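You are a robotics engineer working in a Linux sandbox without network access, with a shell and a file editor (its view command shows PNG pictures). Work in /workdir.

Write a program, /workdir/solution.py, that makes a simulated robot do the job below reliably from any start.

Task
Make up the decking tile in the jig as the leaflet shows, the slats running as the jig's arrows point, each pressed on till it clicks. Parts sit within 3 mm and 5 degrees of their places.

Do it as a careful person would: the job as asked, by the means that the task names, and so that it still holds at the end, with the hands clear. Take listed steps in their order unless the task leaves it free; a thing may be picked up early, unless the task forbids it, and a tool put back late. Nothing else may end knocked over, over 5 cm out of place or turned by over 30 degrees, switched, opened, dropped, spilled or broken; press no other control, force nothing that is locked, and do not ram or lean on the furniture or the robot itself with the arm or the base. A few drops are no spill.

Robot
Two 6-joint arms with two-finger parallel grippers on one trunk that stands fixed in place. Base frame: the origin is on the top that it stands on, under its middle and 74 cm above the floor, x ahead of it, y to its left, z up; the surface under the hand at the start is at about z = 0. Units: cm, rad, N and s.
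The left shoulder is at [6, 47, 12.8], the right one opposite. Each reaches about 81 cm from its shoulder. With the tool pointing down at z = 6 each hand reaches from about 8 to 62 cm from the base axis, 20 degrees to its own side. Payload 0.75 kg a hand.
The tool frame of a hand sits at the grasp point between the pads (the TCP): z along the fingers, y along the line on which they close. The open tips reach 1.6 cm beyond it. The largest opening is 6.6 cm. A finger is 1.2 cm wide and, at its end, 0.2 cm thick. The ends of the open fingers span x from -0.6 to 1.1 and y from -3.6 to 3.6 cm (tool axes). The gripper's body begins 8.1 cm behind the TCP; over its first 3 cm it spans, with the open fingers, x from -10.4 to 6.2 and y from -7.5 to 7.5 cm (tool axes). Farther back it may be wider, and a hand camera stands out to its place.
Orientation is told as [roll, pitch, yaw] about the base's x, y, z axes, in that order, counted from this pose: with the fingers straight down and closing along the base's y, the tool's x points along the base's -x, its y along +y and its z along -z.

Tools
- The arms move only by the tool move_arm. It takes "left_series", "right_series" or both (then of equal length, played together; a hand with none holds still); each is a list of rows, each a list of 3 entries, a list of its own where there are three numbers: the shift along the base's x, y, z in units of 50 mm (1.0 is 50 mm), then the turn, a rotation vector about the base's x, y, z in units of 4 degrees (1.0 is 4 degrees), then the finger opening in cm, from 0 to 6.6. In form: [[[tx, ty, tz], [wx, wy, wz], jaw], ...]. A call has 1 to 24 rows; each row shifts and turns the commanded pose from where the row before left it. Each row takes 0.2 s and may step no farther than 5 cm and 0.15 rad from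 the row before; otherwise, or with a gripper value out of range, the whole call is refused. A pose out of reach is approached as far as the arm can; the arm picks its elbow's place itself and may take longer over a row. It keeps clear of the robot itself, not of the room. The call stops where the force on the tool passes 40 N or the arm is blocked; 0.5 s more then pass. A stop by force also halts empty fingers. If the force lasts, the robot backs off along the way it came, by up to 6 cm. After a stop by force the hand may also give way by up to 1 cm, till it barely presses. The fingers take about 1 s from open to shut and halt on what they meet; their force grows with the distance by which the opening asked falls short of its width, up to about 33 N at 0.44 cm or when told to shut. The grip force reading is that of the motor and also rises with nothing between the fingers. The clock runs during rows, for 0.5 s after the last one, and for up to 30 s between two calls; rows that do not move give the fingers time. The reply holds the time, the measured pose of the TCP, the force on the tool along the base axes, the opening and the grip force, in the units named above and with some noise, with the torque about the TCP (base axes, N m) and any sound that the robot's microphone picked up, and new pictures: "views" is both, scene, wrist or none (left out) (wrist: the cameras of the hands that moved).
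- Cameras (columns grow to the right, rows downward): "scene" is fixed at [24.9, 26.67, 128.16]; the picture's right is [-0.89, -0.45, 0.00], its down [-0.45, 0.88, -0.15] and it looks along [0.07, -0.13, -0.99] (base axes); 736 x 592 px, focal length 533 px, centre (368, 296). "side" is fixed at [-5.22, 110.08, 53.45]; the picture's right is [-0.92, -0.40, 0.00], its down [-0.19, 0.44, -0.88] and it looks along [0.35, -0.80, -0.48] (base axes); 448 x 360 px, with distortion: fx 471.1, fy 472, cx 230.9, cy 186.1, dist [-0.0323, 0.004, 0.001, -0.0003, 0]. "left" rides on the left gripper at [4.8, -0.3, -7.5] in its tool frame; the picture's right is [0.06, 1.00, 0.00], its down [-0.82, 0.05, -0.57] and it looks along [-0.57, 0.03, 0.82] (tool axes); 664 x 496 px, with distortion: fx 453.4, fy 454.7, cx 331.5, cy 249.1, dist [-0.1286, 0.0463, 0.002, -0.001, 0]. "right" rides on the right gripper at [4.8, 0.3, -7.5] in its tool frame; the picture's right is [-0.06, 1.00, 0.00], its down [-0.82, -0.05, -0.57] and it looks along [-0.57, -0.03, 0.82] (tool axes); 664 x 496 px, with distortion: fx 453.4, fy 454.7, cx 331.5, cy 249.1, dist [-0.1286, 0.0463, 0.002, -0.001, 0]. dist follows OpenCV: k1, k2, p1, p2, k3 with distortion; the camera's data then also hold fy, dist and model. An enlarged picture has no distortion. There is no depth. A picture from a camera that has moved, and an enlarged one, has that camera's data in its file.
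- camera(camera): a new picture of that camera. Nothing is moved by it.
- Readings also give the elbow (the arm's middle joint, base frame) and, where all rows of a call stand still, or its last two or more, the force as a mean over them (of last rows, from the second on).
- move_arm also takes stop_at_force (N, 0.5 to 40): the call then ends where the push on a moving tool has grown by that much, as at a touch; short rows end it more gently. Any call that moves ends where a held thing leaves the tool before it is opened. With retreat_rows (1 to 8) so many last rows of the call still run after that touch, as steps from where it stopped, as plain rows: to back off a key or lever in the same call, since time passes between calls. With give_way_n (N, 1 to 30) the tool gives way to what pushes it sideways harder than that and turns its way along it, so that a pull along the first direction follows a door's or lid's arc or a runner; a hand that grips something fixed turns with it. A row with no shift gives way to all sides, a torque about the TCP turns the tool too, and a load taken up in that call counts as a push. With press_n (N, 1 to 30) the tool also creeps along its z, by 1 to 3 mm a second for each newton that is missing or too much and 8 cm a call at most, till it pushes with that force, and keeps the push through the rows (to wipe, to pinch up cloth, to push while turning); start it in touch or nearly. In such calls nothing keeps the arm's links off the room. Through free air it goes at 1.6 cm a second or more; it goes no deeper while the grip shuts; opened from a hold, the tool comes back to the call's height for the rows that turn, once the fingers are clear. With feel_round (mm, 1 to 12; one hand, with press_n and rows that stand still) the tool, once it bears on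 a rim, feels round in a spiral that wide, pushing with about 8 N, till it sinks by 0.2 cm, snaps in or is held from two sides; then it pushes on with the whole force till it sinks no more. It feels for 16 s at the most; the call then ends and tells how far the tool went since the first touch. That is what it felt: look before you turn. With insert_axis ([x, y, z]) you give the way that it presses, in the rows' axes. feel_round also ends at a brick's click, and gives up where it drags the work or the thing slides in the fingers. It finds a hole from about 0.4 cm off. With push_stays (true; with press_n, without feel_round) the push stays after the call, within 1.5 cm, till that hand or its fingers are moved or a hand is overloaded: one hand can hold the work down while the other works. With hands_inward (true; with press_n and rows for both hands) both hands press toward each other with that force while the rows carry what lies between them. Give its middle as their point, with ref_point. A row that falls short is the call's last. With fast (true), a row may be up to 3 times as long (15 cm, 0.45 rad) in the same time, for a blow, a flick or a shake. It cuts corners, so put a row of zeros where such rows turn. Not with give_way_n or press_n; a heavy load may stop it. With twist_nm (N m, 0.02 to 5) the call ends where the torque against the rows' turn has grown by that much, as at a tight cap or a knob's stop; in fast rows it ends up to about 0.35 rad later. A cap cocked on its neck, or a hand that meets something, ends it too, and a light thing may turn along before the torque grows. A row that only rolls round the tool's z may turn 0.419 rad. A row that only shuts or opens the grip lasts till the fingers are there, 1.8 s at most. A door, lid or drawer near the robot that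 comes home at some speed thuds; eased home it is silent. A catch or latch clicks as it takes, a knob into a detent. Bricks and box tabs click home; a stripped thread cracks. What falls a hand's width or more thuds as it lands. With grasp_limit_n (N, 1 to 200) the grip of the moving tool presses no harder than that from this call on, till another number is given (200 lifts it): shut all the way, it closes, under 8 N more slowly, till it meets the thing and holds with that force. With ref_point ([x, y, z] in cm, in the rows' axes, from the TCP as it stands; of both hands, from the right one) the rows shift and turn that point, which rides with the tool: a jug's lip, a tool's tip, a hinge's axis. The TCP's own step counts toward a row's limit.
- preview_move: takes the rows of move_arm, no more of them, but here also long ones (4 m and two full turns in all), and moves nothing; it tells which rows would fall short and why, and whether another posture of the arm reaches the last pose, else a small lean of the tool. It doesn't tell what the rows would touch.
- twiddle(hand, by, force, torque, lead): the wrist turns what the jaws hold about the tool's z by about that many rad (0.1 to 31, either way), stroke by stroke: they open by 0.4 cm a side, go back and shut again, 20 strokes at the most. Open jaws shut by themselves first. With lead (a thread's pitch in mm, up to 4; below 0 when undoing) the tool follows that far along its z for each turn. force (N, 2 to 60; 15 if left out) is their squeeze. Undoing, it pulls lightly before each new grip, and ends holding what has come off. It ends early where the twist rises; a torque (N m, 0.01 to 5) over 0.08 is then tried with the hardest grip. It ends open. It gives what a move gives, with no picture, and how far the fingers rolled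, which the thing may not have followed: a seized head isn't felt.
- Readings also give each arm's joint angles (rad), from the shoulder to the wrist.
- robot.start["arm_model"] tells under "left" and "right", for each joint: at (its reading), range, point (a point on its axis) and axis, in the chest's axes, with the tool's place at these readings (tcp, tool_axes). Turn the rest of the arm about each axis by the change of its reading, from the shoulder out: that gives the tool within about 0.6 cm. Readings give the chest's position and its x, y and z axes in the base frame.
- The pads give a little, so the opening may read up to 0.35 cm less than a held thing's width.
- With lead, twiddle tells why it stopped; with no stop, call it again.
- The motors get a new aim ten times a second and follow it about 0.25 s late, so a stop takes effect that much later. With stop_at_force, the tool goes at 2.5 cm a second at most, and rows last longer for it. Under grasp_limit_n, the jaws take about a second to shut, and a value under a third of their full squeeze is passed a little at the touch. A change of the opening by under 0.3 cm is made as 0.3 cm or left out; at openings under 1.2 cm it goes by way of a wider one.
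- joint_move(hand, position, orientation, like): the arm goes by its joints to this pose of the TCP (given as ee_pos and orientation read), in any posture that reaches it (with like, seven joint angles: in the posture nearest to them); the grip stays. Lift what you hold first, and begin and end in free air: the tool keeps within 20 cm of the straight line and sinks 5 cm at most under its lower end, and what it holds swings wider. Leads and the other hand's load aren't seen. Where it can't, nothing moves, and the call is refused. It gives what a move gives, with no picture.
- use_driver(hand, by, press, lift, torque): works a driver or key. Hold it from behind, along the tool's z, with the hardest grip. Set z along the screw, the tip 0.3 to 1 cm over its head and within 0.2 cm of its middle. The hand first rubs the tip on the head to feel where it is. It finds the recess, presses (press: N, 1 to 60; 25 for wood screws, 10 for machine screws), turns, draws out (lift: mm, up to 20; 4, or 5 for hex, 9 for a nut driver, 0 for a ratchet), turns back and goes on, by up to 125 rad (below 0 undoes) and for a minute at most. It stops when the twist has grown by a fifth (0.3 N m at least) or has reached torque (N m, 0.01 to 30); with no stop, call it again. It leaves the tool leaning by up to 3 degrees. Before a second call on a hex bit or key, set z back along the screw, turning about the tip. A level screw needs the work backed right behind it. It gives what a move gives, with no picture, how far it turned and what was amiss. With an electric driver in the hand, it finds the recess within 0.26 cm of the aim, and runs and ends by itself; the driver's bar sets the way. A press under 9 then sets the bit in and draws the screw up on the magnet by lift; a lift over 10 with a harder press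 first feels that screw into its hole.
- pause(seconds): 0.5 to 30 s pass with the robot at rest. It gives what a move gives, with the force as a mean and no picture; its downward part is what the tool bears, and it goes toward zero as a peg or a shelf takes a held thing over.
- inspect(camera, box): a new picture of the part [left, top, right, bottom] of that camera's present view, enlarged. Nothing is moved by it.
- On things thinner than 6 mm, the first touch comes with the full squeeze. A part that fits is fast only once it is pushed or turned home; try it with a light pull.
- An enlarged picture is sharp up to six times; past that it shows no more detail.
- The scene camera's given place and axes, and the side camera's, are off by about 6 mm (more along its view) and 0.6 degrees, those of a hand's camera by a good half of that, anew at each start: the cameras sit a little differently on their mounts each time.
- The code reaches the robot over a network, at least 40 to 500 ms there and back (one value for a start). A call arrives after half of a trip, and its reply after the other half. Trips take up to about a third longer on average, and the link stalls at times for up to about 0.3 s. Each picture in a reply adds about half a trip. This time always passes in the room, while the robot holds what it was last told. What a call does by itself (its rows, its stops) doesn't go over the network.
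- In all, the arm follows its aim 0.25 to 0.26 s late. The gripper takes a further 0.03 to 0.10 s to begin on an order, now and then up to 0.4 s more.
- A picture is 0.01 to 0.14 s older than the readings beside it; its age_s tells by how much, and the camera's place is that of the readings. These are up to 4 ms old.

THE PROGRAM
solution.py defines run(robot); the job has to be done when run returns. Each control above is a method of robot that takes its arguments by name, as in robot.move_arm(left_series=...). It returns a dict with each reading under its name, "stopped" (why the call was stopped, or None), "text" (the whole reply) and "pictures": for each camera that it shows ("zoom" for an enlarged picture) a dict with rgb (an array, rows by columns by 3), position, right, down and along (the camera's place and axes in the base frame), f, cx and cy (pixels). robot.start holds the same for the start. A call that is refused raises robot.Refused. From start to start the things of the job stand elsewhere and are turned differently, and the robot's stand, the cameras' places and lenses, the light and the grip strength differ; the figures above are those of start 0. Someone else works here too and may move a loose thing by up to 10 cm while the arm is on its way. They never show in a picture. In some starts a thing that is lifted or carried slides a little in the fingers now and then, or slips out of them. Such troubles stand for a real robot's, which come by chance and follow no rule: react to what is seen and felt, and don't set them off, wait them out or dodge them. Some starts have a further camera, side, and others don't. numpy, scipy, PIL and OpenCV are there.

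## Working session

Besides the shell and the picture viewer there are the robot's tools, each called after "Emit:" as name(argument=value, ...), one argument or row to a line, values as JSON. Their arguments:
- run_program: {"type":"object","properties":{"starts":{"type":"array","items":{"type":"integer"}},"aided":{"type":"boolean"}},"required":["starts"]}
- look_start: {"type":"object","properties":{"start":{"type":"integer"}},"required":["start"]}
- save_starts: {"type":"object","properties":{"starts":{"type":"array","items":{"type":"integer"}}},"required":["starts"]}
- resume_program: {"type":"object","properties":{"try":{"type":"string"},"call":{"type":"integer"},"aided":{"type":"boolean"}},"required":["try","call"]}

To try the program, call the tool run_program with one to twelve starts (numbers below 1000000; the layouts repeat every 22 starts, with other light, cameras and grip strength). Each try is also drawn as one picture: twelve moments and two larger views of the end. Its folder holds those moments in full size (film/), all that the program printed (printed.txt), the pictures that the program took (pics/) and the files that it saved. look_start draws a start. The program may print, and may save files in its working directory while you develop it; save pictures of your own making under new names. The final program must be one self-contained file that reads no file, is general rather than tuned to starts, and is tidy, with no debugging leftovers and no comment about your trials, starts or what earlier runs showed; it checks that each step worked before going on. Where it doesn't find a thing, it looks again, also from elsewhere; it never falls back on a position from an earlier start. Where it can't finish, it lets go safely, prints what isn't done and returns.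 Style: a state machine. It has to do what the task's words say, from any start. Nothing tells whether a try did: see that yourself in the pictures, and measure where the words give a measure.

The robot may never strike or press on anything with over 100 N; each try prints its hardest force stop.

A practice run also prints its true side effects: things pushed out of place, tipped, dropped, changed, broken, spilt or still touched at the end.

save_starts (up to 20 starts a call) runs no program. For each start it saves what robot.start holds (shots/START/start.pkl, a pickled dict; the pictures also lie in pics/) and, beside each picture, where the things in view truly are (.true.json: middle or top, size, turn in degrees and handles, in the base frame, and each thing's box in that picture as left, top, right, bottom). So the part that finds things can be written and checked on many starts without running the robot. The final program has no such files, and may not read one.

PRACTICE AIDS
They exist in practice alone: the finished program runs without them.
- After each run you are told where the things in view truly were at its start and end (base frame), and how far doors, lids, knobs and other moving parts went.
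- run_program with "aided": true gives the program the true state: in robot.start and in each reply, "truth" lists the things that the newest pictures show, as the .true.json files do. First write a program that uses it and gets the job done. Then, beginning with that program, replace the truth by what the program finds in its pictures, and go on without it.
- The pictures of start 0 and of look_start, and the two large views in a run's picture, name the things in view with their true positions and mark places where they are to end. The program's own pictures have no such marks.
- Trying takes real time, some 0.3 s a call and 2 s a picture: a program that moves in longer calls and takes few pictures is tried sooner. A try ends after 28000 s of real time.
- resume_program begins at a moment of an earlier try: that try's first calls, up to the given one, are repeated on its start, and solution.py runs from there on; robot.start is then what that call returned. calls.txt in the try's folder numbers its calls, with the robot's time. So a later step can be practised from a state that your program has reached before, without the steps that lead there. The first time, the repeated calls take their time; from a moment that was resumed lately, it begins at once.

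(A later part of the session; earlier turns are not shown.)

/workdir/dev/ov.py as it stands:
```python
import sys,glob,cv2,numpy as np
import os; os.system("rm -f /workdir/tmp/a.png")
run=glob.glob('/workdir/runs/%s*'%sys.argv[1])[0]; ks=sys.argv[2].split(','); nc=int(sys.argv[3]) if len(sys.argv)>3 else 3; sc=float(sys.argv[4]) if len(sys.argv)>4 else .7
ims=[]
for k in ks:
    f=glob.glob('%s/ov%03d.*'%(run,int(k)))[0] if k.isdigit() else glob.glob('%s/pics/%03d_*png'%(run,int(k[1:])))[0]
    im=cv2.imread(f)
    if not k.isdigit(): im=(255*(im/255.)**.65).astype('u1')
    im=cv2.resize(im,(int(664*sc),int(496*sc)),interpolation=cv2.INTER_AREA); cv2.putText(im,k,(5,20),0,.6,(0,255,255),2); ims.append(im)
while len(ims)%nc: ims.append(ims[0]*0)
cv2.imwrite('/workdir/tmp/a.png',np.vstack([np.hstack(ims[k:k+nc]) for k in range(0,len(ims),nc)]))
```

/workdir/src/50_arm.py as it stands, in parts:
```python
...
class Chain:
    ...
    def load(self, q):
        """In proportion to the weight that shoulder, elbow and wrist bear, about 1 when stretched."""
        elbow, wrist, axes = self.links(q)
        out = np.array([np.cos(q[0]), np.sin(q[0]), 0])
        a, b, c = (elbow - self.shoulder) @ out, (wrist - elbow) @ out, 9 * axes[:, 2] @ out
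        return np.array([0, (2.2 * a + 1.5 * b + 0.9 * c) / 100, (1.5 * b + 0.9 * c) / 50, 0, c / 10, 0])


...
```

```bash
cd /workdir; grep -v "tight\|^    grip\|^    ov\|^SURVEY\|^PLAN\|^APPR\|^GRIP\|^CARRY\|^CHECK\|^PRESS" runs/022_start2/log.txt | cut -c1-150 | sed -n 5,400p | awk '{printf "%s%s", ($1=="==" ? "\n" : " |"), $0}' | sed 's/  */ /g; s/SEAT #[0-9]* t=[0-9]* call=[0-9]* sim=[0-9]*//; s/lies \[0 0 0 0 0 [-0-9]*\]//'; echo; tail -42 runs/022_start2/log.txt | cut -c1-170
```

```text
 | right[5.2 -0.8 -0.1 -2.2 -28.1 -14.7 0 -0.3 0.4 0 2.3 0][-3.4 -0.6 6.4 0 0.1 0.4]
 == joiner0 [55 30.1 0 57.5 0] left pitch 10 off [0 0 0.2] | settle 0.4 in 1 [0 0.6 0 0.4 0.3 0] | in hand [-0.3 0.1 -0.8 0.5 -0.3 0] | to [37.8 0.1 0.9 90.3 0] | | settle 0.5 in 0 [-0.2 0.9 -0.7 -0.1 -0.5 0.1] | settle 0.5 in 2 [0.3 -0.4 0.8 -0.1 0.4 0] | release at [0.3 -0.4 9.3 -0.1 0.4 0] F [-0.6, -0.1, 3.3] held 4.93 | 
 == mat1 [44.8 51.5 0 13.5 0] left pitch 0 off [0 0 0.3] | settle 0.4 in 1 [-0.6 -0.2 0.3 0.1 0.1 0] | in hand [-0.2 -0.3 0.7 0.3 0.2 0.1] | to [31.6 6.3 1.4 90.3 0] | | settle 0.4 in 0 [0.8 0 0.3 0.2 -0.2 0.2] | settle 0.3 in 0 [0.2 0.1 -0.3 0.1 0.1 -0.1] | felt to [-0.9 -0.6 0.3 -0.2 0.2 0.1] False | release at [-1.9 -1.1 0.6 -0.4 0.5 0.3] F [2.2, -1.5, 1.7] held 1.29 | 
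 == mat2 [25.2 44.3 0 141.9 0] left pitch 10 off [0 0 0.4] | settle 0.8 in 2 [-0.2 1.1 -0.3 0.3 -0.3 0] | in hand [-0.2 -0.4 -0.2 -0.5 0.3 0] | to [44.1 6.4 1.4 0.3 0] | | settle 0.7 in 1 [0.7 -1.5 -0.8 -0.5 -0.8 0] | settle 0.6 in 4 [-0.1 0 0.6 -0.1 -0.5 0.3] | felt to [3.4 -2.9 10.4 -1 -0.6 -0.9] False | #87 stopped in row 3 (left hand): it sank and bears again, or is held from two sides the left tool went since the first touch: [-0.22, 0.12, -1.02 | felt to [1.2 -1.5 0.1 -0.9 -0.5 0.2] False | release at [1.2 -1.5 1 -0.8 -0.3 0.1] F [-3.2, 3.4, -4.8] held 1.33 | 
 == mat3 [20.8 21.4 0 118 0] left pitch 10 off [0 0 0.4] | settle 0.7 in 2 [0.3 0.9 0 1 -0.1 -0.2] | in hand [-0.3 -0.2 0.1 0 1.2 -0.2] | to [31.6 -6.2 1.4 0.3 0] | | settle 0.2 in 1 [0.2 0.1 -0.8 -0.2 -0.5 0.2] | settle 0.9 in 1 [-0.8 0.5 -0.4 -0.4 -0.1 0.1] | felt to [0.6 -2.2 12.4 -0.6 -0.4 -0.3] False | #110 stopped in row 3 (left hand): it sank and bears again, or is held from two sides the left tool went since the first touch: [-0.07, 0.08, -0.9 | felt to [1.6 -2.1 0.5 -0.8 -0.6 0] False | release at [1.5 -2.1 0.9 -0.8 -0.6 0] F [3.1, -5.8, -4.4] held 1.33 | 
 == mat4 [41.6 22.4 0 80.3 0] left pitch 10 off [0 0 0.4] | settle 0.7 in 1 [-1.9 -0.4 -0.5 -0.1 0.9 0.1] | in hand [-0.2 -1.5 -0.2 1 -0.2 0] | to [15 5 0 -90 0] |SET_DOWN #127 t=349 call=335 sim=390 | release at [0.8 0.3 1 -0.2 0.1 0.1] F [-0.3, -1.3, 2.9] held 1.29
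 == mat4 [15.1 5.1 0 -89.6 0] right pitch 20 off [0 0 0.5] | settle 0.5 in 1 [0.8 0.6 -0.4 0.8 -0.3 -0.1] | in hand [0 0.8 0.1 -0.2 1.1 -0.5] | to [44.1 -6.1 1.4 90.3 0] | | settle 0.5 in 0 [-0.2 1 1 -0.4 -0.3 0.1] | settle 0.7 in 3 [0.5 0 0.5 -0.7 -0.6 0.1] | felt to [2.5 -2.2 12.7 -0.3 -0.4 -0.6] False | #150 stopped in row 3 (right hand): it sank and bears again, or is held from two sides the right tool went since the first touch: [-0.24, -0.37, - | felt to [-0.6 -0.8 -0.7 -1.3 -0.1 -0.1] False | release at [-0.2 -0.7 -0.2 -1.2 -0.4 0] F [1.5, 3.3, -5.1] held 1.33 | 
 == pale5 [53 -20.8 0 86.8 0] right pitch 0 off [0 0 0.4] | settle 0.8 in 0 [1.1 0.3 -0.5 -0.1 -0.2 0.4] | in hand [1.5 -0.1 1.6 -0.3 -0.1 0.2] | to [31.7 -6.2 2.9 0.4 0] | | settle 0.9 in 0 [1.9 -1.1 -0.1 0.2 -0.1 0.3] | settle 1.0 in 4 [-0.5 -0.2 -0.9 -1.2 0.1 0.3] | release at [-0.5 -0.2 7.1 -1.2 0.1 0.3] F [-2.6, -4.0, 0.6] held 3.54 | lies [-1.3 -0.2 2.2 0.1 -0.2 0] | #173 heard: snap | pressed 26 [2.2 3.7 17.8] [-2.6, -4.5, 27.5] True
 == pale6 [35.4 -22.7 0 100.2 0] right pitch 10 off [0 0 0.4] | settle 0.5 in 2 [0 0 0 -0.7 -0.1 0.1] | in hand [0.2 -0.1 -1 -0.6 -0.2 0.1] | to [44.3 -6 2.9 -89.4 0] | | settle 0.6 in 2 [-0.2 -1.1 -0.4 -0.6 0.3 -0.1] | settle 0.4 in 2 [0.3 0.1 0.2 -0.2 0 0] | release at [0.3 0 8.2 -0.2 0 0] F [2.0, 1.8, -5.0] held 3.54 | lies [-1.1 -0.5 2.1 -0.1 -0.3 0.1] | #197 heard: snap | pressed 26 [3.8 -4.8 18.6] [-6.4, -7.7, 27.7] True
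 == pale7 [44.2 -26.3 0 112.3 0] right pitch 10 off [0 0 0.4] | settle 0.8 in 1 [0.5 -0.7 -0.6 0 0.1 0.2] | in hand [0.5 -0.1 1.6 0 0 0] | to [31.7 6.2 2.9 -89.3 0] | | settle 0.3 in 1 [-0.7 0.5 0.5 0.2 0.1 -0.1] | settle 0.7 in 2 [0.4 -0.1 1.1 0 0 -0.1] | release at [0.4 -0.1 9.1 0 0 -0.1] F [-6.6, -11.8, -0.9] held 3.54 | lies [-1.4 -0.1 2.5 0 -0.3 -0.4] | #220 heard: snap | pressed 26 [9 -2.7 19.7] [-0.8, -2.4, 25.9] True
 == pale8 [30.2 -39.6 0 91.9 0] right pitch -10 off [0 0 0.4] | settle 0.3 in 1 [-1 -0.4 0.1 -0.4 0.2 -0.2] | in hand [-0.6 -0.1 -0.2 -0.5 -0.1 -0.2] | to [20 0 0 90 0] |SET_DOWN #234 t=631 call=605 sim=685 | release at [0.6 -0.7 0 0 -0.1 -0.1] F [0.9, 1.0, 3.2] held 3.54
 == pale8 [19.8 0.2 0 89.8 0] left pitch -10 off [0 0 0.4] | settle 2.5 in 3 [-3.5 0.3 -1.7 -0.8 -0.4 0.7] | in hand [-0.4 0 0.5 -0.5 0.2 0] | to [44.1 6.4 2.9 -179.2 0] | | settle 0.8 in 1 [-1.4 1.6 2 0.1 0.2 0] | settle 1.5 in 4 [0.3 1.2 0.8 1.1 0.6 0] | release at [0.2 1.2 8.8 1.1 0.6 0] F [9.1, -12.0, -2.0] held 3.54 | lies [1.9 0.2 2.3 -0.2 -0.4 0.4] | #261 heard: snap | pressed 26 [2.7 -2.2 18.6] [-5.4, 5.4, 29.7] True
 == dark9 [19.3 -35.2 0 61.4 0] right pitch 0 off [0 0 0.6] | settle 0.5 in 3 [-1.1 -0.7 -0.4 0 0.4 0] | in hand [-0.7 0 -0.3 0 -0.3 0] | to [31.9 -10.4 2.9 0.7 0.1] | | settle 0.6 in 1 [0.5 -1 0.2 0.2 -1.2 -0.1] | settle 0.8 in 0 [-0.5 0.3 0 0.3 -0.6 0] | release at [-0.5 0.3 8 0.3 -0.6 0] F [0.2, 0.3, 2.6] held 3.5 | lies [-1.6 -0.2 2.8 -0.7 -0.1 0] | #282 heard: snap | pressed 26 [1.5 1.9 18.3] [-3.2, -4.8, 29.3] True
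 == dark10 [37.7 -42 0 90.1 0] right pitch 0 off [0 0 0.6] | settle 2.0 in 3 [0.3 0.6 1.4 -0.2 0 -0.1] | in hand [0.4 -0.1 1.1 -0.2 0.2 -0.2] | to [40.2 -6 2.9 90.7 0.1] | | settle 0.5 in 1 [0.5 0 1.8 -0.2 0.5 0.1] | settle 0.8 in 3 [-0.5 0.7 0 0.1 0.3 0.1] | release at [-0.5 0.7 8 0.1 0.3 0.1] F [-0.6, 0.6, -3.0] held 3.54 | lies [-2.7 -0.6 2.1 0.2 -1 0.3] | #306 heard: snap | pressed 26 [2.2 0.6 17.4] [-3.3, -3.7, 28.3] True
 == dark11 [53.1 -37.2 0 176 0] right pitch 0 off [0 0 0.6] | settle 0.6 in 1 [-0.1 0.9 0.1 0 -0.1 -0.2] | in hand [0.3 0 0.3 0 0.1 -0.2] | to [31.8 -2.2 2.9 -179 0.1] | | settle 0.5 in 2 [0 -0.6 0 0.7 -1 -0.1] | settle 0.8 in 3 [0 0.7 -0.9 -0.1 0.3 0.1] | release at [0 0.7 7.1 -0.1 0.3 0.1] F [-5.7, -8.2, -0.5] held 3.54 | lies [1 0.9 1.3 0.1 0.3 -0.6] | #329 heard: snap | pressed 26 [1.1 4.1 17.3] [-0.9, -2.1, 29.5] True
 == dark12 [59.1 -49.5 0 112.8 0] right pitch 10 off [0 0 0.7] | settle 0.7 in 3 [0.6 -0.2 -0.5 0.9 -0.1 -0.1] | in hand [0.8 0.2 -1.1 1.1 -0.1 -0.2] | to [27.5 6.2 2.9 -89.2 0.2] | | settle 0.8 in 1 [-1.5 -0.6 -0.3 0.4 0.1 0] | settle 1.5 in 4 [-0.6 -1.2 -1.1 0.2 0.7 0.1] | release at [-0.6 -1.2 6.9 0.2 0.7 0.1] F [1.4, 1.4, 2.5] held 3.5 | lies [-1 -0.5 2.9 -0.4 -0.3 -0.3] | pressed 26 [6.6 -2.6 20.8] [-2.3, -4.9, 20.5] False | #359 heard: snap | pressed 30 [8.3 -1.5 19.8] [-0.6, -6.3, 34.0] True
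 == dark15 [28.1 -21.8 0 96.2 0] right pitch 20 off [0 0 0.8] | settle 0.5 in 1 [0.3 -0.8 -0.3 -0.2 -0.3 -0.3] | in hand [0 -0.1 -0.4 -0.4 0.4 -0.2] | to [48.4 -6 2.9 90.7 0.1] | | settle 1.0 in 0 [1.4 0 -3.7 0.3 0.4 0.3] | settle 0.9 in 0 [-0.7 0.1 -1.2 0 -0.3 -0.1] | release at [-0.7 0.1 6.8 0 -0.3 -0.1] F [2.6, 2.2, 2.6] held 3.5 | lies [0.9 0.4 2.5 0 -0.2 -0.3] | #378 heard: snap | pressed 26 [6.3 -7.3 19.3] [-2.8, -2.2, 25.1] True
 == dark16 [40.8 -54.8 0 176.8 0] right pitch 20 off [0 0 0.8] | settle 1.2 in 3 [0.8 -1.6 0.8 0.2 0.2 0] | in hand [-0.3 0.1 -0.2 0.4 0.4 -0.2] | to [35.6 6.3 2.9 90.7 0.2] | | settle 0.6 in 2 [0.6 -1.2 1.8 0.6 -0.1 -0.1] | settle 1.0 in 4 [0.8 0.3 0.3 -0.1 0 0.3] | release at [0.8 0.3 8.3 -0.1 0 0.3] F [7.0, 9.8, -1.8] held 3.5 | lies [0.1 0.5 1.4 0 1.3 0.3] | #404 heard: snap | pressed 26 [8.8 -3.8 19.4] [-0.2, -2.0, 23.8] True
 == dark14 [11.8 -13.2 0 154.9 0] right pitch 10 off [0 0 0.7] | settle 1.0 in 3 [-0.8 0 0.7 0.1 0.5 0.1] | in hand [-0.9 -0.1 0.4 -0.1 -0.8 0.1] | to [20 2.5 0 90 0] |SET_DOWN #419 t=1077 call=1025 sim=1129 | release at [0.4 0 0.6 0 0 -0.2] F [-0.2, 1.6, 2.4] held 3.5
 == dark14 [19.8 2.5 0 90.8 0] left pitch 0 off [0 0 0.6] | settle 0.6 in 1 [0.5 -0.9 -0.1 0.1 -0.2 0.2] | in hand [0.1 0 -0.6 -0.1 0.4 0.1] | to [44 10.6 2.9 0.7 0] | | settle 0.5 in 1 [-1 -0.4 -0.2 -0.8 -0.9 0.1] | settle 0.7 in 4 [0.3 0.6 -0.4 0.6 -0.1 0] | release at [0.3 0.6 7.6 0.6 -0.1 0] F [5.1, -4.7, -2.8] held 3.54 | lies [1 -0.5 2.3 0.1 -0.3 0] | #445 heard: snap | pressed 26 [0.7 -1.4 17.3] [-5.8, 6.6, 28.9] True
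 == dark13 [69.7 -30.5 0 -2.4 0] right pitch -30 off [0 0 0.9] | settle 0.6 in 1 [1.9 0.5 0 -0.2 -0.3 -0.1] | in hand [1.8 0 -0.2 0.1 0.4 -0.2] | to [44.1 2.3 2.9 0.6 0] | | settle 0.3 in 2 [0.4 -0.2 1.2 -0.7 0.6 -0.1] | settle 0.8 in 1 [-0.4 -0.6 0.3 -0.6 0.1 0.3] | release at [-0.4 -0.6 8.3 -0.6 0.1 0.3] F [7.7, 15.2, -2.1] held 3.5 | lies [-0.9 -5.1 6.3 1.5 0.6 -0.1] | !! CHECK -> PLAN
 == dark13 [44 1.8 3.5 0.4 1.6] left pitch 20 off [0 0 0.8] PERCHED | settle 2.1 in 3 [0.5 1.2 -1.4 -0.6 -0.3 0.2] | !! GRIP -> SURVEY
    ov182 #442  jig  0.89 [0.1 -0.4 0.5 -0.1 -0.1 -0.2]
    ov183 #442  dark14  1.00 [1 -0.5 0.8 0.1 -0.3 0]
    lies [1 -0.5 2.3 0.1 -0.3 0]
PRESS #442 t=1121 call=1065 sim=1186
    #445  heard: snap
    pressed 26 [0.7 -1.4 17.3] [-5.8, 6.6, 28.9] True
SURVEY #446 t=1127 call=1070 sim=1195
PLAN #449 t=1133 call=1077 sim=1206
  == dark13 [69.7 -30.5 0 -2.4 0] right pitch -30 off [0 0 0.9] 
APPROACH #449 t=1135 call=1077 sim=1206
    ov184 #451  dark13  1.00 [-3.2 0 0 0 0 0]
GRIP #451 t=1141 call=1082 sim=1217
    settle 0.6 in 1 [1.9 0.5 0 -0.2 -0.3 -0.1]
    grip 0 -> 3.5
    ov185 #455  dark13  1.00 [0.2 1 -0.4 -0.1 0.1 -0.1]
    in hand [1.8 0 -0.2 0.1 0.4 -0.2]
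CARRY #456 t=1146 call=1087 sim=1224
    to [44.1 2.3 2.9 0.6 0]
SEAT #458 t=1152 call=1093 sim=1232
    ov186 #458  dark13  0.97 [2.8 -0.3 0.5 -0.1 1.3 0.5]
    ov187 #458  jig  0.68 [-0.6 -1.9 -1.4 -0.1 0 0]
    settle 0.3 in 2 [0.4 -0.2 1.2 -0.7 0.6 -0.1]
    ov188 #461  dark13  0.90 [-1.8 0.1 -0.7 -0.3 -0.4 -0.5]
    ov189 #461  dark13 tight 0.75 [-0.4 0 -0.3 -0.3 0.3 -0.2]
    ov190 #461  jig  0.59 [-0.7 -0.9 0.4 0 0 0]
    settle 0.8 in 1 [-0.4 -0.6 0.3 -0.6 0.1 0.3]
    release at [-0.4 -0.6 8.3 -0.6 0.1 0.3] F [7.7, 15.2, -2.1] held 3.5
    grip 3.95 -> 3.91
CHECK #464 t=1163 call=1104 sim=1243
    ov191 #464  jig  0.65 [-0.5 1.5 -0.2 0.1 0 0]
    ov192 #464  dark13  0.66 [-1 -5.1 4.8 1.5 0.6 -0.1]
    lies [-0.9 -5.1 6.3 1.5 0.6 -0.1]
  !! CHECK -> PLAN
PLAN #464 t=1164 call=1104 sim=1243
  == dark13 [44 1.8 3.5 0.4 1.6] left pitch 20 off [0 0 0.8] PERCHED
APPROACH #467 t=1173 call=1111 sim=1258
    ov193 #470  dark13  0.90 [-2.6 1 4.8 1.9 0 0.2]
GRIP #470 t=1182 call=1120 sim=1272
    settle 2.1 in 3 [0.5 1.2 -1.4 -0.6 -0.3 0.2]
    grip 0 -> 0.0
    grip 5.0 -> 5.07
  !! GRIP -> SURVEY
```

```bash
cd /workdir; python dev/ov.py 022 186,187,190,191,192,193 3 0.85
```

```text
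(no output)
```

View /workdir/tmp/a.png

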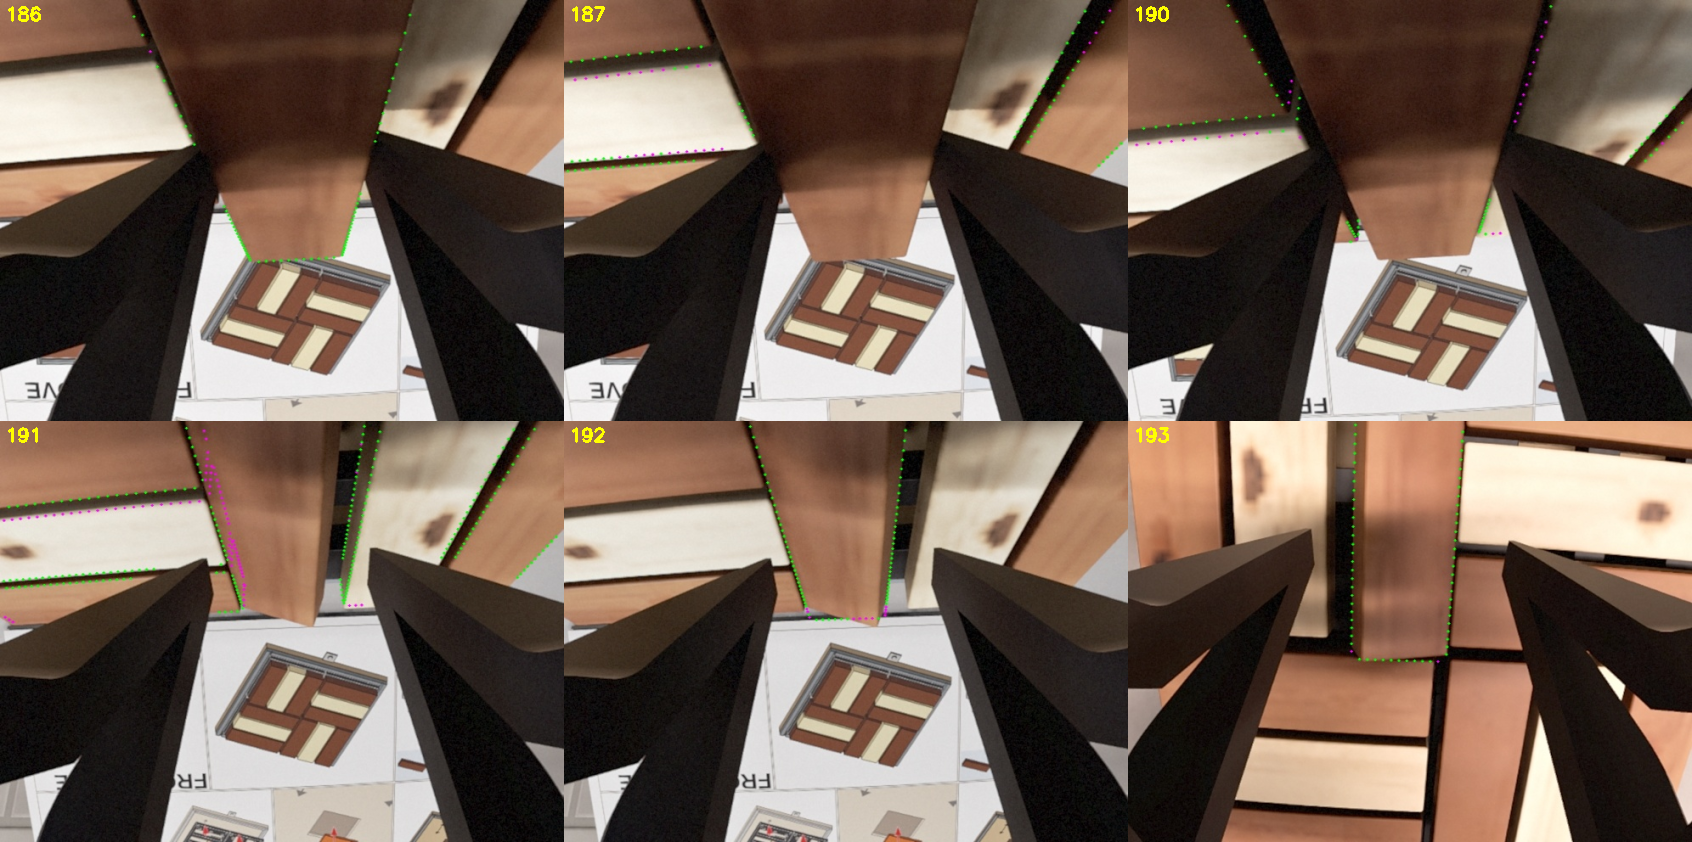

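```bash
cd /workdir; python - <<'E'
import pickle
d=pickle.load(open('surv/2.pkl','rb')); print(d['truth'][:2]); print(d['truth'][7])
E
grep "jig\|lies\|==" runs/022_start2/log.txt | sed -n '45,200p' | cut -c1-90 | awk '{printf "%s%s", ($1=="==" ? "\n" : " |"), $0}' | sed 's/  */ /g; s/ov[0-9]* #[0-9]* jig//g'
```

```text
[{'name': 'corner joiner', 'centre': [54.7, 29.7, 0.9], 'size': [5.0, 5.0, 1.8], 'yaw': 150.0, 'tilt': 0, 'foot_top_z': [0.0, 1.8]}, {'name': 'tile mat', 'centre': [25.2, 43.9, 1.1], 'size': [12.4, 12.4, 2.2], 'yaw': -38.0, 'tilt': 0, 'foot_top_z': [0.0, 2.2]}]
{'name': 'dark slat', 'centre': [37.1, -41.8, 0.9], 'size': [12.0, 3.6, 1.8], 'yaw': -90.0, 'tilt': 0, 'foot_top_z': [0.0, 1.8]}
 |  0.91 [-0.2 -0.1 -0.1 0 0 0] |  0.77 [0.4 0.5 0.2 0 0 -0.2] | lies [-1.1 -0.5 2.1 -0.1 -0.3 0.1]
 == pale7 [44.2 -26.3 0 112.3 0] right pitch 10 off [0 0 0.4] |  0.95 [1 1.4 0.1 0.1 -0.2 -0.4] |  0.93 [0 -0.1 0.3 -0.1 0 0] |  0.89 [0.1 0 -0.2 0.1 0 0] | lies [-1.4 -0.1 2.5 0 -0.3 -0.4]
 == pale8 [30.2 -39.6 0 91.9 0] right pitch -10 off [0 0 0.4] 
 == pale8 [19.8 0.2 0 89.8 0] left pitch -10 off [0 0 0.4] |  0.79 [-0.4 0.1 0 -0.1 0 -0.3] |  0.81 [-1 -0.1 0.2 0 0 0] |  0.81 [-0.8 -0.2 0.4 -0.3 0 0.1] | lies [1.9 0.2 2.3 -0.2 -0.4 0.4]
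 == dark9 [19.3 -35.2 0 61.4 0] right pitch 0 off [0 0 0.6] |  0.70 [-0.8 -0.2 -0.2 0.2 0.2 0.1] |  0.76 [-0.1 0.1 -0.1 0.1 0.1 0] |  0.68 [0 -0.3 0.3 0 -0.2 0] | lies [-1.6 -0.2 2.8 -0.7 -0.1 0]
 == dark10 [37.7 -42 0 90.1 0] right pitch 0 off [0 0 0.6] |  0.75 [-0.1 -1.8 0.8 -0.2 0.1 -0.4] |  0.64 [-0.4 -0.3 -0.2 0.1 0 0.1] |  0.74 [0.1 -0.4 0 0 -0.1 0] | lies [-2.7 -0.6 2.1 0.2 -1 0.3]
 == dark11 [53.1 -37.2 0 176 0] right pitch 0 off [0 0 0.6] |  0.85 [-0.4 1.2 -0.1 0.1 -0.3 0] |  0.87 [0.3 -0.2 -0.4 -0.2 -0.2 0] |  0.68 [-1.1 -0.2 1.2 0.1 0.4 -0.1] | lies [1 0.9 1.3 0.1 0.3 -0.6]
 == dark12 [59.1 -49.5 0 112.8 0] right pitch 10 off [0 0 0.7] |  0.90 [1 1.3 -1.2 0.4 -0.2 0] |  0.94 [0.3 0.2 0.5 0 0 0] |  0.80 [-0.3 0.1 -0.3 0 -0.1 -0.1] | lies [-1 -0.5 2.9 -0.4 -0.3 -0.3]
 == dark15 [28.1 -21.8 0 96.2 0] right pitch 20 off [0 0 0.8] |  0.90 [-0.3 0.3 -0.2 0.1 0 0] |  0.56 [-0.4 -0.4 0.7 -0.1 0.1 0.1] |  0.64 [-0.1 -0.6 0 -0.1 0 0.1] | lies [0.9 0.4 2.5 0 -0.2 -0.3]
 == dark16 [40.8 -54.8 0 176.8 0] right pitch 20 off [0 0 0.8] |  0.75 [1 0 1 -0.2 -0.3 0.3] |  0.64 [0 -0.4 0.3 -0.2 -0.2 0] |  0.68 [-0.7 -0.2 -0.4 0.3 0.1 -0.2] | lies [0.1 0.5 1.4 0 1.3 0.3]
 == dark14 [11.8 -13.2 0 154.9 0] right pitch 10 off [0 0 0.7] 
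 == dark14 [19.8 2.5 0 90.8 0] left pitch 0 off [0 0 0.6] |  0.96 [-0.4 -0.4 0.5 -0.3 0 -0.1] |  0.93 [-0.2 -0.1 -0.2 0 0.1 0.1] |  0.89 [0.1 -0.4 0.5 -0.1 -0.1 -0.2] | lies [1 -0.5 2.3 0.1 -0.3 0]
 == dark13 [69.7 -30.5 0 -2.4 0] right pitch -30 off [0 0 0.9] |  0.68 [-0.6 -1.9 -1.4 -0.1 0 0] |  0.59 [-0.7 -0.9 0.4 0 0 0] |  0.65 [-0.5 1.5 -0.2 0.1 0 0] | lies [-0.9 -5.1 6.3 1.5 0.6 -0.1]
 == dark13 [44 1.8 3.5 0.4 1.6] left pitch 20 off [0 0 0.8] PERCHED
```

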